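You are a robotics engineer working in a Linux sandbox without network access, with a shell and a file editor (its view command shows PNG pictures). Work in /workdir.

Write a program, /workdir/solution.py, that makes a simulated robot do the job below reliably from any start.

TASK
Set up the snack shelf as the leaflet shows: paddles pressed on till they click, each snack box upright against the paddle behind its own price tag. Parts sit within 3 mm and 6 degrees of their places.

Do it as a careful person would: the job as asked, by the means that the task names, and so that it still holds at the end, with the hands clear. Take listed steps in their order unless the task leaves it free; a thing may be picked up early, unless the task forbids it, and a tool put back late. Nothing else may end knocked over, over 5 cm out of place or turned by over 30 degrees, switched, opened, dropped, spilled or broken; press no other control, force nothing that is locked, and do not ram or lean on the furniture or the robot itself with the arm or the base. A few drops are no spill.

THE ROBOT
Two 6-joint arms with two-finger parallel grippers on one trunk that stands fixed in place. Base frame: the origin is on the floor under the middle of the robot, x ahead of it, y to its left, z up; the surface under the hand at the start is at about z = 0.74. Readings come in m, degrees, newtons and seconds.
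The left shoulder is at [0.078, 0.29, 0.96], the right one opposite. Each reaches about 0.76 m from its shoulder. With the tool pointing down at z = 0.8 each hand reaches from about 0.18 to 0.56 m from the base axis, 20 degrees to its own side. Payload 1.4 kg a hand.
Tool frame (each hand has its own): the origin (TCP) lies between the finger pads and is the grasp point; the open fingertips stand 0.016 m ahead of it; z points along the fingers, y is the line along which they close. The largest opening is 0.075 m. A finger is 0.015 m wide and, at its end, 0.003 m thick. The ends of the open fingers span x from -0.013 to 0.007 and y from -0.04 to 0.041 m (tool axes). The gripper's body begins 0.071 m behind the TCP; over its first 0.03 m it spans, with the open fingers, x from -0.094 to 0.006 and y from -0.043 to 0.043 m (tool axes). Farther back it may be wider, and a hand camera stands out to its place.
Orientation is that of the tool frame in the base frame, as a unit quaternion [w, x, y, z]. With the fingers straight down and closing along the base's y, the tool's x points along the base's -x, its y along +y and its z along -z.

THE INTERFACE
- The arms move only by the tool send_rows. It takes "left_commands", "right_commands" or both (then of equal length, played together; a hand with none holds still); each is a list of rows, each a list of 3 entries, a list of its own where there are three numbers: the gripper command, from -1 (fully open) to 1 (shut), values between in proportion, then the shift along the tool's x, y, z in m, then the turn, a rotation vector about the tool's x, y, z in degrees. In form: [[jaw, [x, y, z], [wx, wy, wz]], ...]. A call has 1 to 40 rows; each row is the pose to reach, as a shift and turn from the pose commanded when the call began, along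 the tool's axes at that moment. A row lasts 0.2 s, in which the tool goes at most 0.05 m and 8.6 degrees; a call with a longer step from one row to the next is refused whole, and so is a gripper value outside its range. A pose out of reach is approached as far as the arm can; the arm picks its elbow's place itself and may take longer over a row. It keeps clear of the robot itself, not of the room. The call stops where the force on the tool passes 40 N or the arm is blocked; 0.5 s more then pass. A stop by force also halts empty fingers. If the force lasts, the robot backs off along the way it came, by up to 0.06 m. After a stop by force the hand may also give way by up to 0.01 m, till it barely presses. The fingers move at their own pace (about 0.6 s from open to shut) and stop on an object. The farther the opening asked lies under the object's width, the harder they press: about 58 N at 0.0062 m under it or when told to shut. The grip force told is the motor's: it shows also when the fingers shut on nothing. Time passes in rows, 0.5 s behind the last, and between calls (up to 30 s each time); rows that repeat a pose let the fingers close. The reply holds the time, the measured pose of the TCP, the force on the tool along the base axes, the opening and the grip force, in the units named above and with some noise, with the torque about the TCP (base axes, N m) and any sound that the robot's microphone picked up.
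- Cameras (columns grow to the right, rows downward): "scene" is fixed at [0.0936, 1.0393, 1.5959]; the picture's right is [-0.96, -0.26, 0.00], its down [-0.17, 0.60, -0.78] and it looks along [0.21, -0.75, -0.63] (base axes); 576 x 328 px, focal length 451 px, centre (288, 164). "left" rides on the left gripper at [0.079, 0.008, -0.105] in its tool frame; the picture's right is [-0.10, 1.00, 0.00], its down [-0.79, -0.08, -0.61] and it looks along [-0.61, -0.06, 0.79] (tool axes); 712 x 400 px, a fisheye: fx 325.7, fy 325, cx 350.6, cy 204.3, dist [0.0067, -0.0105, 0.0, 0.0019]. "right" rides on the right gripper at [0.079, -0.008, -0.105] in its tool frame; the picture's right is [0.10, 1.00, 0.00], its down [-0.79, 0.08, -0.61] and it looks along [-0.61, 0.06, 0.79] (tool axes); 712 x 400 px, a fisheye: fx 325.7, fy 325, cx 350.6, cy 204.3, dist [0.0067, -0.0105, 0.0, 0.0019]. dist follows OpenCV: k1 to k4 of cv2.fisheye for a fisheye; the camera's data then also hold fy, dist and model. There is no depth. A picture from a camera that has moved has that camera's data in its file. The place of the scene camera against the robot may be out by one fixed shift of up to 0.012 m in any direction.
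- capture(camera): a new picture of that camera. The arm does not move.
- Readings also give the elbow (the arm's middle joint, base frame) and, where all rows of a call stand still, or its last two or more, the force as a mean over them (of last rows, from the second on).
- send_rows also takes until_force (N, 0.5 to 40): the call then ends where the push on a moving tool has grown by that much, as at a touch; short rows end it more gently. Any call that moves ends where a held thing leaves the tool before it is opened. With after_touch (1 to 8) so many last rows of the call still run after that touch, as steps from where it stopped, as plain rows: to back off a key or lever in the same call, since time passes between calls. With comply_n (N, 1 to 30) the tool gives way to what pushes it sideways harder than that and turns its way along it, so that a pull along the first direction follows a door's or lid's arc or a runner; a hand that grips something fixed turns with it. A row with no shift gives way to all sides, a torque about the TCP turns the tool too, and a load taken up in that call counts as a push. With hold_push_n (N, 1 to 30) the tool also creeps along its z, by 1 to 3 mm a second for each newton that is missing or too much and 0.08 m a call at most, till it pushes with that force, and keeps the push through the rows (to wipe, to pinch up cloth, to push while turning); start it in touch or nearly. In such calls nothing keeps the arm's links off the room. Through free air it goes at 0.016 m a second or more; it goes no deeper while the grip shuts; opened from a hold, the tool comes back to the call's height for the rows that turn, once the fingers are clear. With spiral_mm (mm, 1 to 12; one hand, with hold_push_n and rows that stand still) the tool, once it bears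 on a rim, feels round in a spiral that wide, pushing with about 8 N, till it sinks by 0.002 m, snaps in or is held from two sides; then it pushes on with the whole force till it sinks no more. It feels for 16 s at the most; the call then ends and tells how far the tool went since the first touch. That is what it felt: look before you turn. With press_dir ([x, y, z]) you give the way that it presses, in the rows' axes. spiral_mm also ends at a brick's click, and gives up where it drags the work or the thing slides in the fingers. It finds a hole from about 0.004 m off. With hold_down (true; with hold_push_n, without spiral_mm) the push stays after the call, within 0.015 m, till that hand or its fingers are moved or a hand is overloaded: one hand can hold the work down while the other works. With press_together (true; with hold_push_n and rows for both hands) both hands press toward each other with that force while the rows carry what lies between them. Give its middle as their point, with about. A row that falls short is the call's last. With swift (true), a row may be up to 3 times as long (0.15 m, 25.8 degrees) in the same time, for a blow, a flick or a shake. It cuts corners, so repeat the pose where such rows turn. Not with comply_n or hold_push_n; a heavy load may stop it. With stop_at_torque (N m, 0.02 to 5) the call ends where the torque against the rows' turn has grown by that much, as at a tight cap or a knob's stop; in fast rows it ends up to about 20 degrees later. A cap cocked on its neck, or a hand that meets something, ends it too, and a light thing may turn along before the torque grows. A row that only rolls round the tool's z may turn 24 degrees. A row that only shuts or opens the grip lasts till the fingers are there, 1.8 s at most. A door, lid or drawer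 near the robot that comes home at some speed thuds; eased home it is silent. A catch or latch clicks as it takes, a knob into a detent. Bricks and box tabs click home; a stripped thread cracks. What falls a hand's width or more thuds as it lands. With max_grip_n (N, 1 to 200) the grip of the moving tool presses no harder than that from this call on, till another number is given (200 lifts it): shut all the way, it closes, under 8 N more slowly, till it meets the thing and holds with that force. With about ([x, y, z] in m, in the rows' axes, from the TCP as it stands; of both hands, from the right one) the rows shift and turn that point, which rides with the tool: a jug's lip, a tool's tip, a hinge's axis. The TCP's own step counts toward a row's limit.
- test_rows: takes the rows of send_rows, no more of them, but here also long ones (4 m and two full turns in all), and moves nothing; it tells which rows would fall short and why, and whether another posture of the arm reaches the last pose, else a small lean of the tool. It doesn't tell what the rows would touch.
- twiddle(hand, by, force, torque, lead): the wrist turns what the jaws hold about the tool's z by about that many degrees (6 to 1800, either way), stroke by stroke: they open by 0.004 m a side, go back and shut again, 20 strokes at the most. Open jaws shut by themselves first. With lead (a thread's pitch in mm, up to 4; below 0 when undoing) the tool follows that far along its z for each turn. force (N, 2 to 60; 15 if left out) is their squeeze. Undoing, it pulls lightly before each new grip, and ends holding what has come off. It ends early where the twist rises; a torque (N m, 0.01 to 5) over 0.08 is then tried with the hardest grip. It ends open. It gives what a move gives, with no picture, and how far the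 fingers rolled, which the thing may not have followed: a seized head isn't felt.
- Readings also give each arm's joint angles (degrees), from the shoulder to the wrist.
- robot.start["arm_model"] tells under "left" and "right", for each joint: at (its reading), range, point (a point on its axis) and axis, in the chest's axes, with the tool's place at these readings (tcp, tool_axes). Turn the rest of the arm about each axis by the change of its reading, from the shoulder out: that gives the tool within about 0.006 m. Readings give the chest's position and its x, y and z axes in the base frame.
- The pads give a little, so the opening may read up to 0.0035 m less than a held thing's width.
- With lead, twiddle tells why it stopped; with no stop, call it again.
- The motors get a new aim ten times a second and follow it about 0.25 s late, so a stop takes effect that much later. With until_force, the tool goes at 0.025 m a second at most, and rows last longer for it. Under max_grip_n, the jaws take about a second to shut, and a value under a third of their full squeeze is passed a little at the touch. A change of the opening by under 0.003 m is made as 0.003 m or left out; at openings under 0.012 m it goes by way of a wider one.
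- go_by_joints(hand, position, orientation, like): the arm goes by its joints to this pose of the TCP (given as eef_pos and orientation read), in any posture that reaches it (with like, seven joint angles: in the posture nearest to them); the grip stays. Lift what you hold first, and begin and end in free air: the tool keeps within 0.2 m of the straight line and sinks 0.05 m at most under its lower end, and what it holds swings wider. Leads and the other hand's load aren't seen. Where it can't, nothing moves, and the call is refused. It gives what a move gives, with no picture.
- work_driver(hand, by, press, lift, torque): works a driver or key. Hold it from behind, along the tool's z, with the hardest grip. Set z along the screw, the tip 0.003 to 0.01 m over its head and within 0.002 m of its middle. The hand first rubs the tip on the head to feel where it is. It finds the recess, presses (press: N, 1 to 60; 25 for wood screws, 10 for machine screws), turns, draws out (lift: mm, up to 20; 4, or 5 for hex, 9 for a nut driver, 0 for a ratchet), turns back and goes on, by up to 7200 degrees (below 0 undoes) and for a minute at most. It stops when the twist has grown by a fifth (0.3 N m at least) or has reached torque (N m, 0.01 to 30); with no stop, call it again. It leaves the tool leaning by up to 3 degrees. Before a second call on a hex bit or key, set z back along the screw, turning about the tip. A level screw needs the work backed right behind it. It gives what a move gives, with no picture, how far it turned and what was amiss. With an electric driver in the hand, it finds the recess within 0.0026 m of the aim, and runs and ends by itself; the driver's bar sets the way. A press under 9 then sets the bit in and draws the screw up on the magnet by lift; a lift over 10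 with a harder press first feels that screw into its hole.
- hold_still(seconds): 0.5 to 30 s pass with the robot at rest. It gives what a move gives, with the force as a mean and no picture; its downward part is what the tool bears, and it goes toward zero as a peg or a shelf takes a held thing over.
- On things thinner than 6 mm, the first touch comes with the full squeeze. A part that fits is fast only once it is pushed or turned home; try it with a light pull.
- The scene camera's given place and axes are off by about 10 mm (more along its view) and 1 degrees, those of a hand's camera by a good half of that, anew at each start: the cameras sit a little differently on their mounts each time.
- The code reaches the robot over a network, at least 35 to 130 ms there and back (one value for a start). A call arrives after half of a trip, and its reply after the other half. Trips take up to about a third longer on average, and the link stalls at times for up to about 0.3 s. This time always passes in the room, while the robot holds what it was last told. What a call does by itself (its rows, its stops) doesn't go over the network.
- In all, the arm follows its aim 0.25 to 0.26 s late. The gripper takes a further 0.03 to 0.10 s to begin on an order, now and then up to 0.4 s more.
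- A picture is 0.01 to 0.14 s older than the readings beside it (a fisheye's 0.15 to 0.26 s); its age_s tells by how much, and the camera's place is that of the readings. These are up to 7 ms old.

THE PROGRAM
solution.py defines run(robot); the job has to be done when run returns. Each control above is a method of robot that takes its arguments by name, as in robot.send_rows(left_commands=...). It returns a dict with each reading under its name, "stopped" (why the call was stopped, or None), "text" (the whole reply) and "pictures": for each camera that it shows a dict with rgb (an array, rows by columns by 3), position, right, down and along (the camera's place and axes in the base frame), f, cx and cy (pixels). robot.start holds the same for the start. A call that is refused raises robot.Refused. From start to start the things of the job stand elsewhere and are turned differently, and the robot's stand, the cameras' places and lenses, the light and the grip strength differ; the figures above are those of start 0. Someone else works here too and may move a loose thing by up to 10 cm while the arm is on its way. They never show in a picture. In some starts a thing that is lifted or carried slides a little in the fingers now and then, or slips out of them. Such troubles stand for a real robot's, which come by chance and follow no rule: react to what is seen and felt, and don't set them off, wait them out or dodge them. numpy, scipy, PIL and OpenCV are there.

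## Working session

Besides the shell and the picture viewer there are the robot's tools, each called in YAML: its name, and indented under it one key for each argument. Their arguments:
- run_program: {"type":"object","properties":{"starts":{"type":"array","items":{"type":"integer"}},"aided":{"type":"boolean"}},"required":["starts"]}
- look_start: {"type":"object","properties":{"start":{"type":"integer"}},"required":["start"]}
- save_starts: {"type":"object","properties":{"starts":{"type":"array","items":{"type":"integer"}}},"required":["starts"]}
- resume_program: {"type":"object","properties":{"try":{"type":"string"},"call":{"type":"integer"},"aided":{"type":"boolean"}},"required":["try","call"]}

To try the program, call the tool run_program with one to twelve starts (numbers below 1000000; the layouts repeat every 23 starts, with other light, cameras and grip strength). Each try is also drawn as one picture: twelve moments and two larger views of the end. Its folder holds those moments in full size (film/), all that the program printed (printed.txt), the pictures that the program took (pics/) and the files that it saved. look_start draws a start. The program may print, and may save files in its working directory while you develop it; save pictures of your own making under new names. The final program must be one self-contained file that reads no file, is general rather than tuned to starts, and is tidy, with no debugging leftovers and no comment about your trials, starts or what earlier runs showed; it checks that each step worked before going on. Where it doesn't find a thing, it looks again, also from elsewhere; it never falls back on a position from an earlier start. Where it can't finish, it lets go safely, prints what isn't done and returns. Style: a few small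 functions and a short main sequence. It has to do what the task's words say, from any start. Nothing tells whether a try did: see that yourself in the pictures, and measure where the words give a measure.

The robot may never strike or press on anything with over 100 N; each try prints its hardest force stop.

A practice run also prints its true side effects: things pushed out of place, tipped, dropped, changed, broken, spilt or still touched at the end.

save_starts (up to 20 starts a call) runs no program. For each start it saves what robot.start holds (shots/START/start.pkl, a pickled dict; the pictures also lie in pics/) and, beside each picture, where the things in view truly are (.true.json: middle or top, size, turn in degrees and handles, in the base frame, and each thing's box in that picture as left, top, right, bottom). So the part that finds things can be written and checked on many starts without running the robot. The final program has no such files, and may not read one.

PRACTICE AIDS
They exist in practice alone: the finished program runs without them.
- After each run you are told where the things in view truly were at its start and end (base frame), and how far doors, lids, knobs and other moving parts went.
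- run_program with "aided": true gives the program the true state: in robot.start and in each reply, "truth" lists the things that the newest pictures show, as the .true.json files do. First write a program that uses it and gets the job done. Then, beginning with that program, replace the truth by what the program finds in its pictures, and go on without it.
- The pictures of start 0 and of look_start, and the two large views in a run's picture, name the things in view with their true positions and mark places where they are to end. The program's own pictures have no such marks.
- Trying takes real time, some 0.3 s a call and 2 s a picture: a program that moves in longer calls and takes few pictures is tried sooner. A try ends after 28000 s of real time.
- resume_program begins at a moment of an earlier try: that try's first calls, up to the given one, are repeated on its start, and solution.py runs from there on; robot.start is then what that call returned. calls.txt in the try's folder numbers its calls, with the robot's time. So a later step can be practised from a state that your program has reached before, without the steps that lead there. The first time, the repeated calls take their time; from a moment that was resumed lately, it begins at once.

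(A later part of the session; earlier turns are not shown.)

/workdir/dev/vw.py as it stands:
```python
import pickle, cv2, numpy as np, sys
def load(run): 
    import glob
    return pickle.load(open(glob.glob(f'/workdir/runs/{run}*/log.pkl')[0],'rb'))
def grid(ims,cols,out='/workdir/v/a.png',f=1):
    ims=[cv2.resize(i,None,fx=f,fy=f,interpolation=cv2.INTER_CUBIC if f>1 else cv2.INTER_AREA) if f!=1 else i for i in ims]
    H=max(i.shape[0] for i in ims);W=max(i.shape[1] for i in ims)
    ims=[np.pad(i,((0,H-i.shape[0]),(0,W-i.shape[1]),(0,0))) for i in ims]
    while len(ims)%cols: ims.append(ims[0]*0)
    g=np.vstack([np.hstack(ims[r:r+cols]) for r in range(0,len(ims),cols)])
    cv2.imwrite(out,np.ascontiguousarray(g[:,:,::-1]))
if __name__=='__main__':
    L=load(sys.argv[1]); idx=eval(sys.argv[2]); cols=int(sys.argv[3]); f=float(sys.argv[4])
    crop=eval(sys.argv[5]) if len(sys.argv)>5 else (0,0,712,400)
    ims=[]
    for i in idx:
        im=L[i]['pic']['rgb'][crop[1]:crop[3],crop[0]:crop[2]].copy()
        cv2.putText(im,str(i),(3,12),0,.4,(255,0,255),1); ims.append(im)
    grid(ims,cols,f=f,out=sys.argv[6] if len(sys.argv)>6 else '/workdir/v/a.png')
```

run_program:
  starts: [0,1,2,3,6,7,8,9,10,11,12,13]
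  aided: true

```text
start 0: the program ran to its end; ended at 109 s after 72 calls; force stops 0; side effects: none; picture: runs/010_start0/film.png
truly, at the start (base frame, m): spare snack shelf middle [0.463, 0.004, 0.775], turned -90.0 degrees; lane divider middle [0.496, -0.168, 0.775], turned -85.0 degrees; lane divider middle [0.5, -0.212, 0.775], turned -85.0 degrees; pusher track middle [0.387, 0.244, 0.755], turned 104.0 degrees; yellow price tag middle [0.313, -0.238, 0.761], turned -106.0 degrees; yellow oat bites box middle [0.336, 0.411, 0.787], turned -74.0 degrees; pusher track middle [0.246, 0.07, 0.755], turned 154.0 degrees; red price tag middle [0.244, -0.218, 0.761], turned -106.0 degrees; red raisins box middle [0.465, 0.372, 0.787], turned -108.0 degrees; pusher track middle [0.606, 0.259, 0.755], turned 48.0 degrees; green price tag middle [0.279, -0.228, 0.761], turned -106.0 degrees; green apple chips box middle [0.404, -0.392, 0.787], turned -63.0 degrees; pusher paddle middle [0.675, -0.221, 0.753], turned 33.0 degrees; pusher paddle middle [0.589, -0.316, 0.777], turned -72.0 degrees; pusher paddle middle [0.409, -0.291, 0.777], turned -98.0 degrees; tag block middle [0.279, -0.228, 0.747], turned -106.0 degrees
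truly, at the end (base frame, m): spare snack shelf middle [0.463, 0.004, 0.775], turned -90.0 degrees; lane divider middle [0.496, -0.168, 0.775], turned -85.0 degrees; lane divider middle [0.5, -0.212, 0.775], turned -85.0 degrees; pusher track middle [0.387, 0.244, 0.755], turned 104.0 degrees; yellow price tag middle [0.313, -0.238, 0.761], turned -106.0 degrees; yellow oat bites box middle [0.336, 0.411, 0.787], turned -74.0 degrees; pusher track middle [0.246, 0.07, 0.755], turned 154.0 degrees; red price tag middle [0.244, -0.218, 0.761], turned -106.0 degrees; red raisins box middle [0.465, 0.372, 0.787], turned -108.0 degrees; pusher track middle [0.606, 0.259, 0.755], turned 48.0 degrees; green price tag middle [0.279, -0.228, 0.761], turned -106.0 degrees; green apple chips box middle [0.404, -0.392, 0.787], turned -63.0 degrees; pusher paddle middle [0.675, -0.221, 0.753], turned 33.0 degrees; pusher paddle middle [0.589, -0.316, 0.777], turned -72.0 degrees; pusher paddle middle [0.409, -0.291, 0.777], turned -98.0 degrees; tag block middle [0.279, -0.228, 0.747], turned -106.0 degrees

start 1: the program ran to its end; ended at 106 s after 72 calls; force stops 0; side effects: none; picture: runs/010_start1/film.png
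truly, at the start (base frame, m): spare snack shelf middle [0.52, 0.057, 0.775], turned -89.0 degrees; lane divider middle [0.485, -0.143, 0.775], turned -76.0 degrees; lane divider middle [0.495, -0.186, 0.775], turned -76.0 degrees; pusher track middle [0.312, 0.31, 0.755], turned 159.0 degrees; yellow price tag middle [0.401, -0.265, 0.761], turned -74.0 degrees; yellow oat bites box middle [0.447, 0.505, 0.787], turned -98.0 degrees; pusher track middle [0.54, 0.285, 0.755], turned -105.0 degrees; red price tag middle [0.332, -0.285, 0.761], turned -74.0 degrees; red raisins box middle [0.554, 0.52, 0.787], turned 153.0 degrees; pusher track middle [0.597, 0.404, 0.755], turned -104.0 degrees; green price tag middle [0.366, -0.275, 0.761], turned -74.0 degrees; green apple chips box middle [0.331, -0.382, 0.787], turned -155.0 degrees; pusher paddle middle [0.67, -0.322, 0.777], turned -59.0 degrees; pusher paddle middle [0.467, -0.309, 0.777], turned -102.0 degrees; pusher paddle middle [0.533, -0.304, 0.777], turned -85.0 degrees; tag block middle [0.366, -0.275, 0.747], turned -74.0 degrees
truly, at the end (base frame, m): spare snack shelf middle [0.52, 0.057, 0.775], turned -89.0 degrees; lane divider middle [0.485, -0.143, 0.775], turned -76.0 degrees; lane divider middle [0.495, -0.186, 0.775], turned -76.0 degrees; pusher track middle [0.312, 0.31, 0.755], turned 159.0 degrees; yellow price tag middle [0.401, -0.265, 0.761], turned -74.0 degrees; yellow oat bites box middle [0.447, 0.505, 0.787], turned -98.0 degrees; pusher track middle [0.54, 0.285, 0.755], turned -105.0 degrees; red price tag middle [0.332, -0.285, 0.761], turned -74.0 degrees; red raisins box middle [0.554, 0.52, 0.787], turned 153.0 degrees; pusher track middle [0.597, 0.404, 0.755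], turned -104.0 degrees; green price tag middle [0.366, -0.275, 0.761], turned -74.0 degrees; green apple chips box middle [0.331, -0.382, 0.787], turned -155.0 degrees; pusher paddle middle [0.67, -0.322, 0.777], turned -59.0 degrees; pusher paddle middle [0.467, -0.309, 0.777], turned -102.0 degrees; pusher paddle middle [0.533, -0.304, 0.777], turned -85.0 degrees; tag block middle [0.366, -0.275, 0.747], turned -74.0 degrees

start 2: the program ran to its end; ended at 107 s after 72 calls; force stops 0; side effects: none; picture: runs/010_start2/film.png
truly, at the start (base frame, m): spare snack shelf middle [0.495, -0.003, 0.775], turned -90.0 degrees; lane divider middle [0.372, -0.193, 0.775], turned -75.0 degrees; lane divider middle [0.383, -0.236, 0.775], turned -75.0 degrees; pusher track middle [0.346, 0.206, 0.755], turned 84.0 degrees; yellow price tag middle [0.441, -0.315, 0.761], turned -90.0 degrees; yellow oat bites box middle [0.45, 0.317, 0.787], turned -81.0 degrees; pusher track middle [0.578, 0.316, 0.755], turned -2.0 degrees; red price tag middle [0.369, -0.315, 0.761], turned -90.0 degrees; red raisins box middle [0.421, 0.416, 0.787], turned -55.0 degrees; pusher track middle [0.255, 0.366, 0.755], turned -172.0 degrees; green price tag middle [0.405, -0.315, 0.761], turned -90.0 degrees; green apple chips box middle [0.27, -0.388, 0.787], turned -68.0 degrees; pusher paddle middle [0.7, -0.305, 0.777], turned -104.0 degrees; pusher paddle middle [0.609, -0.283, 0.777], turned -74.0 degrees; pusher paddle middle [0.447, -0.422, 0.753], turned -110.0 degrees; tag block middle [0.405, -0.315, 0.747], turned -90.0 degrees
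truly, at the end (base frame, m): spare snack shelf middle [0.495, -0.003, 0.775], turned -90.0 degrees; lane divider middle [0.372, -0.193, 0.775], turned -75.0 degrees; lane divider middle [0.383, -0.236, 0.775], turned -75.0 degrees; pusher track middle [0.346, 0.206, 0.755], turned 84.0 degrees; yellow price tag middle [0.441, -0.315, 0.761], turned -90.0 degrees; yellow oat bites box middle [0.45, 0.317, 0.787], turned -81.0 degrees; pusher track middle [0.578, 0.316, 0.755], turned -2.0 degrees; red price tag middle [0.369, -0.315, 0.761], turned -90.0 degrees; red raisins box middle [0.421, 0.416, 0.787], turned -55.0 degrees; pusher track middle [0.255, 0.366, 0.755], turned -172.0 degrees; green price tag middle [0.405, -0.315, 0.761], turned -90.0 degrees; green apple chips box middle [0.27, -0.388, 0.787], turned -68.0 degrees; pusher paddle middle [0.7, -0.305, 0.777], turned -104.0 degrees; pusher paddle middle [0.609, -0.283, 0.777], turned -74.0 degrees; pusher paddle middle [0.447, -0.422, 0.753], turned -110.0 degrees; tag block middle [0.405, -0.315, 0.747], turned -90.0 degrees

start 3: the program ran to its end; ended at 103 s after 72 calls; force stops 0; side effects: none; picture: runs/010_start3/film.png
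truly, at the start (base frame, m): spare snack shelf middle [0.529, -0.057, 0.775], turned -94.0 degrees; lane divider middle [0.492, -0.234, 0.775], turned -91.0 degrees; lane divider middle [0.491, -0.278, 0.775], turned -91.0 degrees; pusher track middle [0.331, 0.062, 0.755], turned -131.0 degrees; yellow price tag middle [0.374, -0.333, 0.761], turned -53.0 degrees; yellow oat bites box middle [0.439, 0.408, 0.787], turned -69.0 degrees; pusher track middle [0.641, 0.2, 0.755], turned -27.0 degrees; red price tag middle [0.316, -0.376, 0.761], turned -53.0 degrees; red raisins box middle [0.449, 0.304, 0.787], turned -106.0 degrees; pusher track middle [0.521, 0.21, 0.755], turned 3.0 degrees; green price tag middle [0.345, -0.354, 0.761], turned -53.0 degrees; green apple chips box middle [0.46, -0.436, 0.787], turned -115.0 degrees; pusher paddle middle [0.669, -0.333, 0.777], turned -83.0 degrees; pusher paddle middle [0.535, -0.344, 0.777], turned -97.0 degrees; pusher paddle middle [0.543, -0.454, 0.777], turned -84.0 degrees; tag block middle [0.345, -0.354, 0.747], turned -53.0 degrees
truly, at the end (base frame, m): spare snack shelf middle [0.529, -0.057, 0.775], turned -94.0 degrees; lane divider middle [0.492, -0.234, 0.775], turned -91.0 degrees; lane divider middle [0.491, -0.278, 0.775], turned -91.0 degrees; pusher track middle [0.331, 0.062, 0.755], turned -131.0 degrees; yellow price tag middle [0.374, -0.333, 0.761], turned -53.0 degrees; yellow oat bites box middle [0.439, 0.408, 0.787], turned -69.0 degrees; pusher track middle [0.641, 0.2, 0.755], turned -27.0 degrees; red price tag middle [0.316, -0.376, 0.761], turned -53.0 degrees; red raisins box middle [0.449, 0.304, 0.787], turned -106.0 degrees; pusher track middle [0.521, 0.21, 0.755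], turned 3.0 degrees; green price tag middle [0.345, -0.354, 0.761], turned -53.0 degrees; green apple chips box middle [0.46, -0.436, 0.787], turned -115.0 degrees; pusher paddle middle [0.669, -0.333, 0.777], turned -83.0 degrees; pusher paddle middle [0.535, -0.344, 0.777], turned -97.0 degrees; pusher paddle middle [0.543, -0.454, 0.777], turned -84.0 degrees; tag block middle [0.345, -0.354, 0.747], turned -53.0 degrees

start 6: the program ran to its end; ended at 103 s after 72 calls; force stops 0; side effects: none; picture: runs/010_start6/film.png
truly, at the start (base frame, m): spare snack shelf middle [0.518, -0.01, 0.775], turned -86.0 degrees; lane divider middle [0.488, -0.236, 0.775], turned -118.0 degrees; lane divider middle [0.467, -0.275, 0.775], turned -118.0 degrees; pusher track middle [0.335, -0.059, 0.755], turned 164.0 degrees; yellow price tag middle [0.476, -0.368, 0.761], turned -81.0 degrees; yellow oat bites box middle [0.363, 0.383, 0.787], turned -79.0 degrees; pusher track middle [0.289, 0.193, 0.755], turned -55.0 degrees; red price tag middle [0.405, -0.38, 0.761], turned -81.0 degrees; red raisins box middle [0.498, 0.348, 0.787], turned -178.0 degrees; pusher track middle [0.508, 0.22, 0.755], turned -127.0 degrees; green price tag middle [0.44, -0.374, 0.761], turned -81.0 degrees; green apple chips box middle [0.429, -0.472, 0.787], turned -111.0 degrees; pusher paddle middle [0.699, -0.398, 0.777], turned -57.0 degrees; pusher paddle middle [0.602, -0.318, 0.777], turned -77.0 degrees; pusher paddle middle [0.59, -0.494, 0.777], turned -117.0 degrees; tag block middle [0.44, -0.374, 0.747], turned -81.0 degrees
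truly, at the end (base frame, m): spare snack shelf middle [0.518, -0.01, 0.775], turned -86.0 degrees; lane divider middle [0.488, -0.236, 0.775], turned -118.0 degrees; lane divider middle [0.467, -0.275, 0.775], turned -118.0 degrees; pusher track middle [0.335, -0.059, 0.755], turned 164.0 degrees; yellow price tag middle [0.476, -0.368, 0.761], turned -81.0 degrees; yellow oat bites box middle [0.363, 0.383, 0.787], turned -79.0 degrees; pusher track middle [0.289, 0.193, 0.755], turned -55.0 degrees; red price tag middle [0.405, -0.38, 0.761], turned -81.0 degrees; red raisins box middle [0.498, 0.348, 0.787], turned -178.0 degrees; pusher track middle [0.508, 0.22, 0.755], turned -127.0 degrees; green price tag middle [0.44, -0.374, 0.761], turned -81.0 degrees; green apple chips box middle [0.429, -0.472, 0.787], turned -111.0 degrees; pusher paddle middle [0.699, -0.398, 0.777], turned -57.0 degrees; pusher paddle middle [0.602, -0.318, 0.777], turned -77.0 degrees; pusher paddle middle [0.59, -0.494, 0.777], turned -117.0 degrees; tag block middle [0.44, -0.374, 0.747], turned -81.0 degrees

start 7: the program ran to its end; ended at 102 s after 72 calls; force stops 0; side effects: none; picture: runs/010_start7/film.png
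truly, at the start (base frame, m): spare snack shelf middle [0.461, 0.107, 0.775], turned -96.0 degrees; lane divider middle [0.508, -0.087, 0.775], turned -77.0 degrees; lane divider middle [0.518, -0.13, 0.775], turned -77.0 degrees; pusher track middle [0.347, 0.353, 0.755], turned 112.0 degrees; yellow price tag middle [0.509, -0.221, 0.761], turned -84.0 degrees; yellow oat bites box middle [0.357, 0.539, 0.787], turned -82.0 degrees; pusher track middle [0.581, 0.358, 0.755], turned 82.0 degrees; red price tag middle [0.438, -0.228, 0.761], turned -84.0 degrees; red raisins box middle [0.527, 0.568, 0.787], turned -5.0 degrees; pusher track middle [0.565, 0.481, 0.755], turned 101.0 degrees; green price tag middle [0.474, -0.224, 0.761], turned -84.0 degrees; green apple chips box middle [0.341, -0.278, 0.787], turned -123.0 degrees; pusher paddle middle [0.676, -0.269, 0.753], turned 137.0 degrees; pusher paddle middle [0.589, -0.224, 0.777], turned -73.0 degrees; pusher paddle middle [0.543, -0.36, 0.753], turned 143.0 degrees; tag block middle [0.474, -0.224, 0.747], turned -84.0 degrees
truly, at the end (base frame, m): spare snack shelf middle [0.461, 0.107, 0.775], turned -96.0 degrees; lane divider middle [0.508, -0.087, 0.775], turned -77.0 degrees; lane divider middle [0.518, -0.13, 0.775], turned -77.0 degrees; pusher track middle [0.347, 0.353, 0.755], turned 112.0 degrees; yellow price tag middle [0.509, -0.221, 0.761], turned -84.0 degrees; yellow oat bites box middle [0.357, 0.539, 0.787], turned -82.0 degrees; pusher track middle [0.581, 0.358, 0.755], turned 82.0 degrees; red price tag middle [0.438, -0.228, 0.761], turned -84.0 degrees; red raisins box middle [0.527, 0.568, 0.787], turned -5.0 degrees; pusher track middle [0.565, 0.481, 0.755],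 turned 101.0 degrees; green price tag middle [0.474, -0.224, 0.761], turned -84.0 degrees; green apple chips box middle [0.341, -0.278, 0.787], turned -123.0 degrees; pusher paddle middle [0.676, -0.269, 0.753], turned 137.0 degrees; pusher paddle middle [0.589, -0.224, 0.777], turned -73.0 degrees; pusher paddle middle [0.543, -0.36, 0.753], turned 143.0 degrees; tag block middle [0.474, -0.224, 0.747], turned -84.0 degrees

start 8: the program ran to its end; ended at 106 s after 72 calls; force stops 0; side effects: none; picture: runs/010_start8/film.png
truly, at the start (base frame, m): spare snack shelf middle [0.471, -0.111, 0.775], turned -95.0 degrees; lane divider middle [0.52, -0.299, 0.775], turned -84.0 degrees; lane divider middle [0.525, -0.343, 0.775], turned -84.0 degrees; pusher track middle [0.278, -0.102, 0.755], turned 174.0 degrees; yellow price tag middle [0.386, -0.365, 0.761], turned -80.0 degrees; yellow oat bites box middle [0.428, 0.352, 0.787], turned -118.0 degrees; pusher track middle [0.502, 0.119, 0.755], turned 75.0 degrees; red price tag middle [0.315, -0.377, 0.761], turned -80.0 degrees; red raisins box middle [0.517, 0.341, 0.787], turned -107.0 degrees; pusher track middle [0.435, 0.218, 0.755], turned -74.0 degrees; green price tag middle [0.351, -0.371, 0.761], turned -80.0 degrees; green apple chips box middle [0.452, -0.527, 0.787], turned -159.0 degrees; pusher paddle middle [0.66, -0.442, 0.753], turned -68.0 degrees; pusher paddle middle [0.551, -0.42, 0.777], turned -59.0 degrees; pusher paddle middle [0.494, -0.446, 0.777], turned -88.0 degrees; tag block middle [0.351, -0.371, 0.747], turned -80.0 degrees
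truly, at the end (base frame, m): spare snack shelf middle [0.471, -0.111, 0.775], turned -95.0 degrees; lane divider middle [0.52, -0.299, 0.775], turned -84.0 degrees; lane divider middle [0.525, -0.343, 0.775], turned -84.0 degrees; pusher track middle [0.278, -0.102, 0.755], turned 174.0 degrees; yellow price tag middle [0.386, -0.365, 0.761], turned -80.0 degrees; yellow oat bites box middle [0.428, 0.352, 0.787], turned -118.0 degrees; pusher track middle [0.502, 0.119, 0.755], turned 75.0 degrees; red price tag middle [0.315, -0.377, 0.761], turned -80.0 degrees; red raisins box middle [0.517, 0.341, 0.787], turned -107.0 degrees; pusher track middle [0.435, 0.218, 0.755], turned -74.0 degrees; green price tag middle [0.351, -0.371, 0.761], turned -80.0 degrees; green apple chips box middle [0.452, -0.527, 0.787], turned -159.0 degrees; pusher paddle middle [0.66, -0.442, 0.753], turned -68.0 degrees; pusher paddle middle [0.551, -0.42, 0.777], turned -59.0 degrees; pusher paddle middle [0.494, -0.446, 0.777], turned -88.0 degrees; tag block middle [0.351, -0.371, 0.747], turned -80.0 degrees

start 9: the program ran to its end; ended at 107 s after 72 calls; force stops 0; side effects: none; picture: runs/010_start9/film.png
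truly, at the start (base frame, m): spare snack shelf middle [0.493, -0.131, 0.775], turned 5.0 degrees; lane divider middle [0.457, -0.279, 0.775], turned -101.0 degrees; lane divider middle [0.448, -0.322, 0.775], turned -101.0 degrees; pusher track middle [0.318, 0.046, 0.755], turned -88.0 degrees; yellow price tag middle [0.484, -0.409, 0.761], turned -95.0 degrees; yellow oat bites box middle [0.448, 0.293, 0.787], turned -80.0 degrees; pusher track middle [0.581, 0.242, 0.755], turned -172.0 degrees; red price tag middle [0.412, -0.403, 0.761], turned -95.0 degrees; red raisins box middle [0.507, 0.328, 0.787], turned -90.0 degrees; pusher track middle [0.311, 0.209, 0.755], turned 7.0 degrees; green price tag middle [0.448, -0.406, 0.761], turned -95.0 degrees; green apple chips box middle [0.428, -0.542, 0.787], turned -60.0 degrees; pusher paddle middle [0.637, -0.305, 0.753], turned 37.0 degrees; pusher paddle middle [0.541, -0.402, 0.753], turned 1.0 degrees; pusher paddle middle [0.529, -0.505, 0.777], turned -109.0 degrees; tag block middle [0.448, -0.406, 0.747], turned -95.0 degrees
truly, at the end (base frame, m): spare snack shelf middle [0.493, -0.131, 0.775], turned 5.0 degrees; lane divider middle [0.457, -0.279, 0.775], turned -101.0 degrees; lane divider middle [0.448, -0.322, 0.775], turned -101.0 degrees; pusher track middle [0.318, 0.046, 0.755], turned -88.0 degrees; yellow price tag middle [0.484, -0.409, 0.761], turned -95.0 degrees; yellow oat bites box middle [0.448, 0.293, 0.787], turned -80.0 degrees; pusher track middle [0.581, 0.242, 0.755], turned -172.0 degrees; red price tag middle [0.412, -0.403, 0.761], turned -95.0 degrees; red raisins box middle [0.507, 0.328, 0.787], turned -90.0 degrees; pusher track middle [0.311, 0.209, 0.755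], turned 7.0 degrees; green price tag middle [0.448, -0.406, 0.761], turned -95.0 degrees; green apple chips box middle [0.428, -0.542, 0.787], turned -60.0 degrees; pusher paddle middle [0.637, -0.305, 0.753], turned 37.0 degrees; pusher paddle middle [0.541, -0.402, 0.753], turned 1.0 degrees; pusher paddle middle [0.529, -0.505, 0.777], turned -109.0 degrees; tag block middle [0.448, -0.406, 0.747], turned -95.0 degrees

start 10: the program ran to its end; ended at 107 s after 72 calls; force stops 0; side effects: none; picture: runs/010_start10/film.png
truly, at the start (base frame, m): spare snack shelf middle [0.425, 0.123, 0.775], turned -92.0 degrees; lane divider middle [0.497, -0.052, 0.775], turned -86.0 degrees; lane divider middle [0.501, -0.096, 0.775], turned -86.0 degrees; pusher track middle [0.399, 0.372, 0.755], turned 120.0 degrees; yellow price tag middle [0.413, -0.21, 0.761], turned -105.0 degrees; yellow oat bites box middle [0.341, 0.498, 0.787], turned -93.0 degrees; pusher track middle [0.289, 0.624, 0.755], turned 67.0 degrees; red price tag middle [0.343, -0.192, 0.761], turned -105.0 degrees; red raisins box middle [0.424, 0.481, 0.787], turned 173.0 degrees; pusher track middle [0.219, 0.344, 0.755], turned 176.0 degrees; green price tag middle [0.378, -0.201, 0.761], turned -105.0 degrees; green apple chips box middle [0.363, -0.323, 0.787], turned -67.0 degrees; pusher paddle middle [0.685, -0.188, 0.753], turned 177.0 degrees; pusher paddle middle [0.552, -0.214, 0.777], turned -100.0 degrees; pusher paddle middle [0.449, -0.309, 0.777], turned -130.0 degrees; tag block middle [0.378, -0.201, 0.747], turned -105.0 degrees
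truly, at the end (base frame, m): spare snack shelf middle [0.425, 0.123, 0.775], turned -92.0 degrees; lane divider middle [0.497, -0.052, 0.775], turned -86.0 degrees; lane divider middle [0.501, -0.096, 0.775], turned -86.0 degrees; pusher track middle [0.399, 0.372, 0.755], turned 120.0 degrees; yellow price tag middle [0.413, -0.21, 0.761], turned -105.0 degrees; yellow oat bites box middle [0.341, 0.498, 0.787], turned -93.0 degrees; pusher track middle [0.289, 0.624, 0.755], turned 67.0 degrees; red price tag middle [0.343, -0.192, 0.761], turned -105.0 degrees; red raisins box middle [0.424, 0.481, 0.787], turned 173.0 degrees; pusher track middle [0.219, 0.344, 0.755], turned 176.0 degrees; green price tag middle [0.378, -0.201, 0.761], turned -105.0 degrees; green apple chips box middle [0.363, -0.323, 0.787], turned -67.0 degrees; pusher paddle middle [0.685, -0.188, 0.753], turned 177.0 degrees; pusher paddle middle [0.552, -0.214, 0.777], turned -100.0 degrees; pusher paddle middle [0.449, -0.309, 0.777], turned -130.0 degrees; tag block middle [0.378, -0.201, 0.747], turned -105.0 degrees

start 11: the program ran to its end; ended at 105 s after 72 calls; force stops 0; side effects: none; picture: runs/010_start11/film.png
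truly, at the start (base frame, m): spare snack shelf middle [0.462, -0.104, 0.775], turned 173.0 degrees; lane divider middle [0.597, -0.252, 0.775], turned -91.0 degrees; lane divider middle [0.597, -0.296, 0.775], turned -91.0 degrees; pusher track middle [0.584, 0.065, 0.755], turned 86.0 degrees; yellow price tag middle [0.371, -0.371, 0.761], turned -79.0 degrees; yellow oat bites box middle [0.435, 0.306, 0.787], turned 22.0 degrees; pusher track middle [0.356, 0.178, 0.755], turned 13.0 degrees; red price tag middle [0.3, -0.385, 0.761], turned -79.0 degrees; red raisins box middle [0.507, 0.328, 0.787], turned -90.0 degrees; pusher track middle [0.724, 0.248, 0.755], turned 111.0 degrees; green price tag middle [0.336, -0.378, 0.761], turned -79.0 degrees; green apple chips box middle [0.483, -0.397, 0.787], turned -78.0 degrees; pusher paddle middle [0.641, -0.453, 0.777], turned -111.0 degrees; pusher paddle middle [0.561, -0.42, 0.777], turned -62.0 degrees; pusher paddle middle [0.42, -0.528, 0.777], turned -92.0 degrees; tag block middle [0.336, -0.378, 0.747], turned -79.0 degrees
truly, at the end (base frame, m): spare snack shelf middle [0.462, -0.104, 0.775], turned 173.0 degrees; lane divider middle [0.597, -0.252, 0.775], turned -91.0 degrees; lane divider middle [0.597, -0.296, 0.775], turned -91.0 degrees; pusher track middle [0.584, 0.065, 0.755], turned 86.0 degrees; yellow price tag middle [0.371, -0.371, 0.761], turned -79.0 degrees; yellow oat bites box middle [0.435, 0.306, 0.787], turned 22.0 degrees; pusher track middle [0.356, 0.178, 0.755], turned 13.0 degrees; red price tag middle [0.3, -0.385, 0.761], turned -79.0 degrees; red raisins box middle [0.507, 0.328, 0.787], turned -90.0 degrees; pusher track middle [0.724, 0.248, 0.755], turned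 111.0 degrees; green price tag middle [0.336, -0.378, 0.761], turned -79.0 degrees; green apple chips box middle [0.483, -0.397, 0.787], turned -78.0 degrees; pusher paddle middle [0.641, -0.453, 0.777], turned -111.0 degrees; pusher paddle middle [0.561, -0.42, 0.777], turned -62.0 degrees; pusher paddle middle [0.42, -0.528, 0.777], turned -92.0 degrees; tag block middle [0.336, -0.378, 0.747], turned -79.0 degrees

start 12: the program ran to its end; ended at 106 s after 72 calls; force stops 0; side effects: none; picture: runs/010_start12/film.png
truly, at the start (base frame, m): spare snack shelf middle [0.508, -0.134, 0.775], turned 14.0 degrees; lane divider middle [0.458, -0.298, 0.775], turned -87.0 degrees; lane divider middle [0.461, -0.342, 0.775], turned -87.0 degrees; pusher track middle [0.573, 0.089, 0.755], turned -85.0 degrees; yellow price tag middle [0.399, -0.411, 0.761], turned -84.0 degrees; yellow oat bites box middle [0.412, 0.276, 0.787], turned -83.0 degrees; pusher track middle [0.557, 0.186, 0.755], turned -106.0 degrees; red price tag middle [0.327, -0.419, 0.761], turned -84.0 degrees; red raisins box middle [0.483, 0.299, 0.787], turned 8.0 degrees; pusher track middle [0.459, 0.418, 0.755], turned 76.0 degrees; green price tag middle [0.363, -0.415, 0.761], turned -84.0 degrees; green apple chips box middle [0.421, -0.524, 0.787], turned 41.0 degrees; pusher paddle middle [0.637, -0.388, 0.753], turned 14.0 degrees; pusher paddle middle [0.483, -0.43, 0.777], turned -105.0 degrees; pusher paddle middle [0.522, -0.505, 0.777], turned -77.0 degrees; divider rack middle [0.46, -0.32, 0.75], turned 3.0 degrees
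truly, at the end (base frame, m): spare snack shelf middle [0.508, -0.134, 0.775], turned 14.0 degrees; lane divider middle [0.458, -0.298, 0.775], turned -87.0 degrees; lane divider middle [0.461, -0.342, 0.775], turned -87.0 degrees; pusher track middle [0.573, 0.089, 0.755], turned -85.0 degrees; yellow price tag middle [0.399, -0.411, 0.761], turned -84.0 degrees; yellow oat bites box middle [0.412, 0.276, 0.787], turned -83.0 degrees; pusher track middle [0.557, 0.186, 0.755], turned -106.0 degrees; red price tag middle [0.327, -0.419, 0.761], turned -84.0 degrees; red raisins box middle [0.483, 0.299, 0.787], turned 8.0 degrees; pusher track middle [0.459, 0.418, 0.755], turned 76.0 degrees; green price tag middle [0.363, -0.415, 0.761], turned -84.0 degrees; green apple chips box middle [0.421, -0.524, 0.787], turned 41.0 degrees; pusher paddle middle [0.637, -0.388, 0.753], turned 14.0 degrees; pusher paddle middle [0.483, -0.43, 0.777], turned -105.0 degrees; pusher paddle middle [0.522, -0.505, 0.777], turned -77.0 degrees; tag block middle [0.363, -0.415, 0.747], turned -84.0 degrees

start 13: the program ran to its end; ended at 103 s after 72 calls; force stops 0; side effects: none; picture: runs/010_start13/film.png
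truly, at the start (base frame, m): spare snack shelf middle [0.494, -0.062, 0.775], turned -84.0 degrees; lane divider middle [0.457, -0.256, 0.775], turned -93.0 degrees; lane divider middle [0.455, -0.3, 0.775], turned -93.0 degrees; pusher track middle [0.521, 0.173, 0.755], turned 86.0 degrees; yellow price tag middle [0.491, -0.365, 0.761], turned -90.0 degrees; yellow oat bites box middle [0.341, 0.393, 0.787], turned -54.0 degrees; pusher track middle [0.332, 0.021, 0.755], turned 170.0 degrees; red price tag middle [0.419, -0.365, 0.761], turned -90.0 degrees; red raisins box middle [0.396, 0.273, 0.787], turned -97.0 degrees; pusher track middle [0.653, 0.278, 0.755], turned -175.0 degrees; green price tag middle [0.455, -0.365, 0.761], turned -90.0 degrees; green apple chips box middle [0.479, -0.493, 0.787], turned -78.0 degrees; pusher paddle middle [0.6, -0.322, 0.777], turned -88.0 degrees; pusher paddle middle [0.596, -0.392, 0.777], turned -92.0 degrees; pusher paddle middle [0.564, -0.473, 0.777], turned -53.0 degrees; tag block middle [0.455, -0.365, 0.747], turned -90.0 degrees
truly, at the end (base frame, m): spare snack shelf middle [0.494, -0.062, 0.775], turned -84.0 degrees; lane divider middle [0.457, -0.256, 0.775], turned -93.0 degrees; lane divider middle [0.455, -0.3, 0.775], turned -93.0 degrees; pusher track middle [0.521, 0.173, 0.755], turned 86.0 degrees; yellow price tag middle [0.491, -0.365, 0.761], turned -90.0 degrees; yellow oat bites box middle [0.341, 0.393, 0.787], turned -54.0 degrees; pusher track middle [0.332, 0.021, 0.755], turned 170.0 degrees; red price tag middle [0.419, -0.365, 0.761], turned -90.0 degrees; red raisins box middle [0.396, 0.273, 0.787], turned -97.0 degrees; pusher track middle [0.653, 0.278, 0.755],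 turned -175.0 degrees; green price tag middle [0.455, -0.365, 0.761], turned -90.0 degrees; green apple chips box middle [0.479, -0.493, 0.787], turned -78.0 degrees; pusher paddle middle [0.6, -0.322, 0.777], turned -88.0 degrees; pusher paddle middle [0.596, -0.392, 0.777], turned -92.0 degrees; pusher paddle middle [0.564, -0.473, 0.777], turned -53.0 degrees; tag block middle [0.455, -0.365, 0.747], turned -90.0 degrees
```

```bash
cd /workdir; python3 - <<'EOF'
import pickle,numpy as np,glob
np.set_printoptions(precision=2,suppress=True,linewidth=190,floatmode='fixed',sign=' ')
A=[]
for f in sorted(glob.glob('runs/010_*/log.pkl')):
  L=[l for l in pickle.load(open(f,'rb')) if l[0]=='ilc']
  A.append([np.r_[l[4]-l[5],l[6],l[3]-l[4]] for l in L])
A=np.array(A).reshape(-1,2,6,15)
for n in (0,1):
  print('rms per iteration'); print(np.sqrt((A[:,n,:,:9]**2).mean(0))); print('repeat',np.sqrt(((A[:,n,1]-A[:,n,0])[:,:9]**2).mean(0))); print('slack',A[:,n,:,9:].mean((0,1)),A[:,n,:,9:].std((0,1)))
EOF
```

```text
rms per iteration
[[ 0.14  0.39  0.60  0.44  0.27  0.18  1.74  1.35  1.78]
 [ 0.12  0.34  0.47  0.39  0.28  0.17  1.85  1.16  1.69]
 [ 0.09  0.26  0.53  0.26  0.20  0.20  1.26  0.88  1.46]
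 [ 0.10  0.29  0.46  0.24  0.15  0.16  1.19  1.06  1.04]
 [ 0.14  0.32  0.69  0.40  0.20  0.15  1.29  1.27  1.22]
 [ 0.10  0.20  0.43  0.27  0.18  0.14  0.85  1.08  1.14]]
repeat [ 0.08  0.21  0.55  0.38  0.19  0.17  1.10  0.87  1.67]
slack [ 0.44  1.40 -1.08 -0.90  0.92  0.75] [ 0.12  0.26  0.53  0.33  0.16  0.15]
rms per iteration
[[ 0.09  0.36  0.37  0.42  0.24  0.11  2.07  1.07  1.57]
 [ 0.10  0.39  0.44  0.33  0.27  0.11  1.90  1.11  1.69]
 [ 0.07  0.22  0.30  0.31  0.19  0.10  1.03  0.83  1.19]
 [ 0.06  0.27  0.39  0.30  0.16  0.13  0.70  0.65  0.98]
 [ 0.08  0.26  0.45  0.34  0.17  0.11  0.86  0.59  1.35]
 [ 0.09  0.21  0.42  0.31  0.18  0.09  0.86  0.88  1.17]]
repeat [ 0.09  0.28  0.43  0.40  0.20  0.10  0.99  0.66  1.02]
slack [ 0.45  1.36 -1.03 -0.98  0.92  0.73] [ 0.08  0.20  0.35  0.26  0.15  0.10]
```

```bash
cd /workdir
cat > dev/sv.py <<'EOF'
import pickle,glob,sys,numpy as np,cv2
from vw import grid as sheet
def runs(): return sorted(glob.glob('/workdir/runs/009_start*/log.pkl')+glob.glob('/workdir/runs/01[01]_start*/log.pkl'),key=lambda f:int(f.split('start')[1].split('/')[0]))
def pics(n):
    f=[f for f in runs() if f'start{n}/' in f][0]
    return [l for l in pickle.load(open(f,'rb')) if l[0]=='pic']
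def starts(): return [int(f.split('start')[1].split('/')[0]) for f in runs()]
if __name__=='__main__':
    if sys.argv[1]=='leaf': sheet([[l for l in pics(n) if l[2]=='leaflet'][0][6]['rgb'][:260,60:660][::-1,::-1].copy() for n in starts()],4,f=.66)
    else: sheet([l[6]['rgb'] for l in pics(sys.argv[1]) if l[2]=='survey'],4,f=.6)
EOF
cd dev; python3 sv.py leaf; cp ../v/a.png ../v/b.png; python3 sv.py 9
```

```text
(no output)
```

View /workdir/v/b.png

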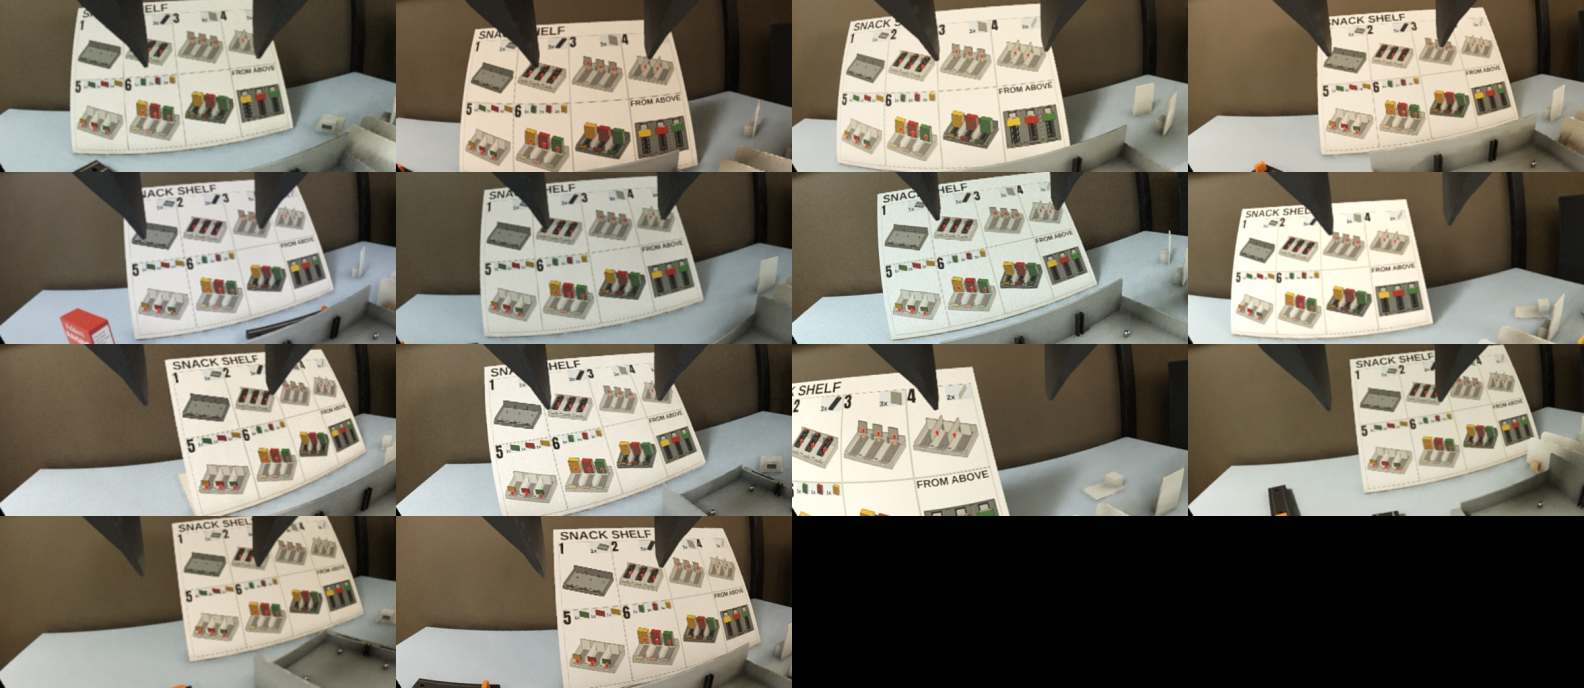

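View /workdir/v/a.png

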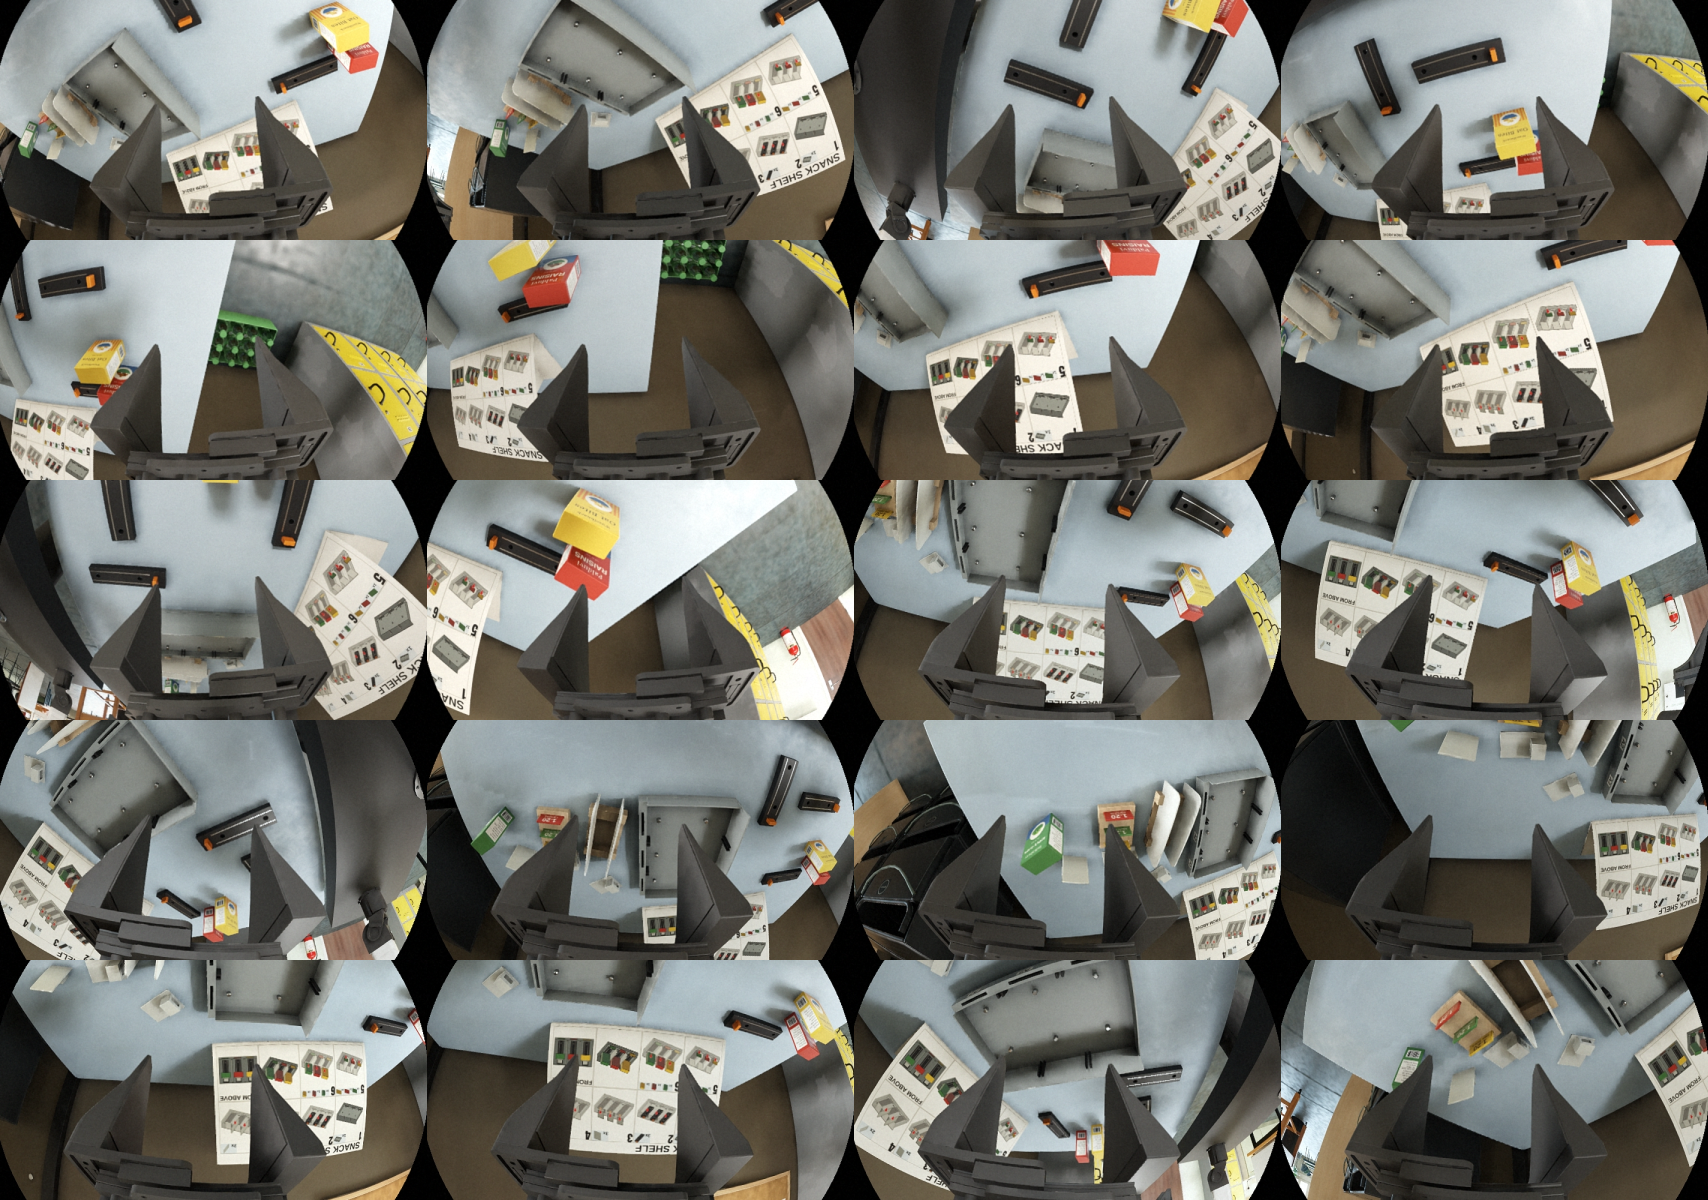

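```bash
cd /workdir/dev; python3 - <<'EOF'
from sv import *
a=pics(4);b=pics(5);c=pics(12); d=pics(3)
sheet([a[3][6]['rgb'],b[4][6]['rgb'],b[3][6]['rgb'],c[15][6]['rgb']],2,f=1.1)
EOF
```

```text
(no output)
```

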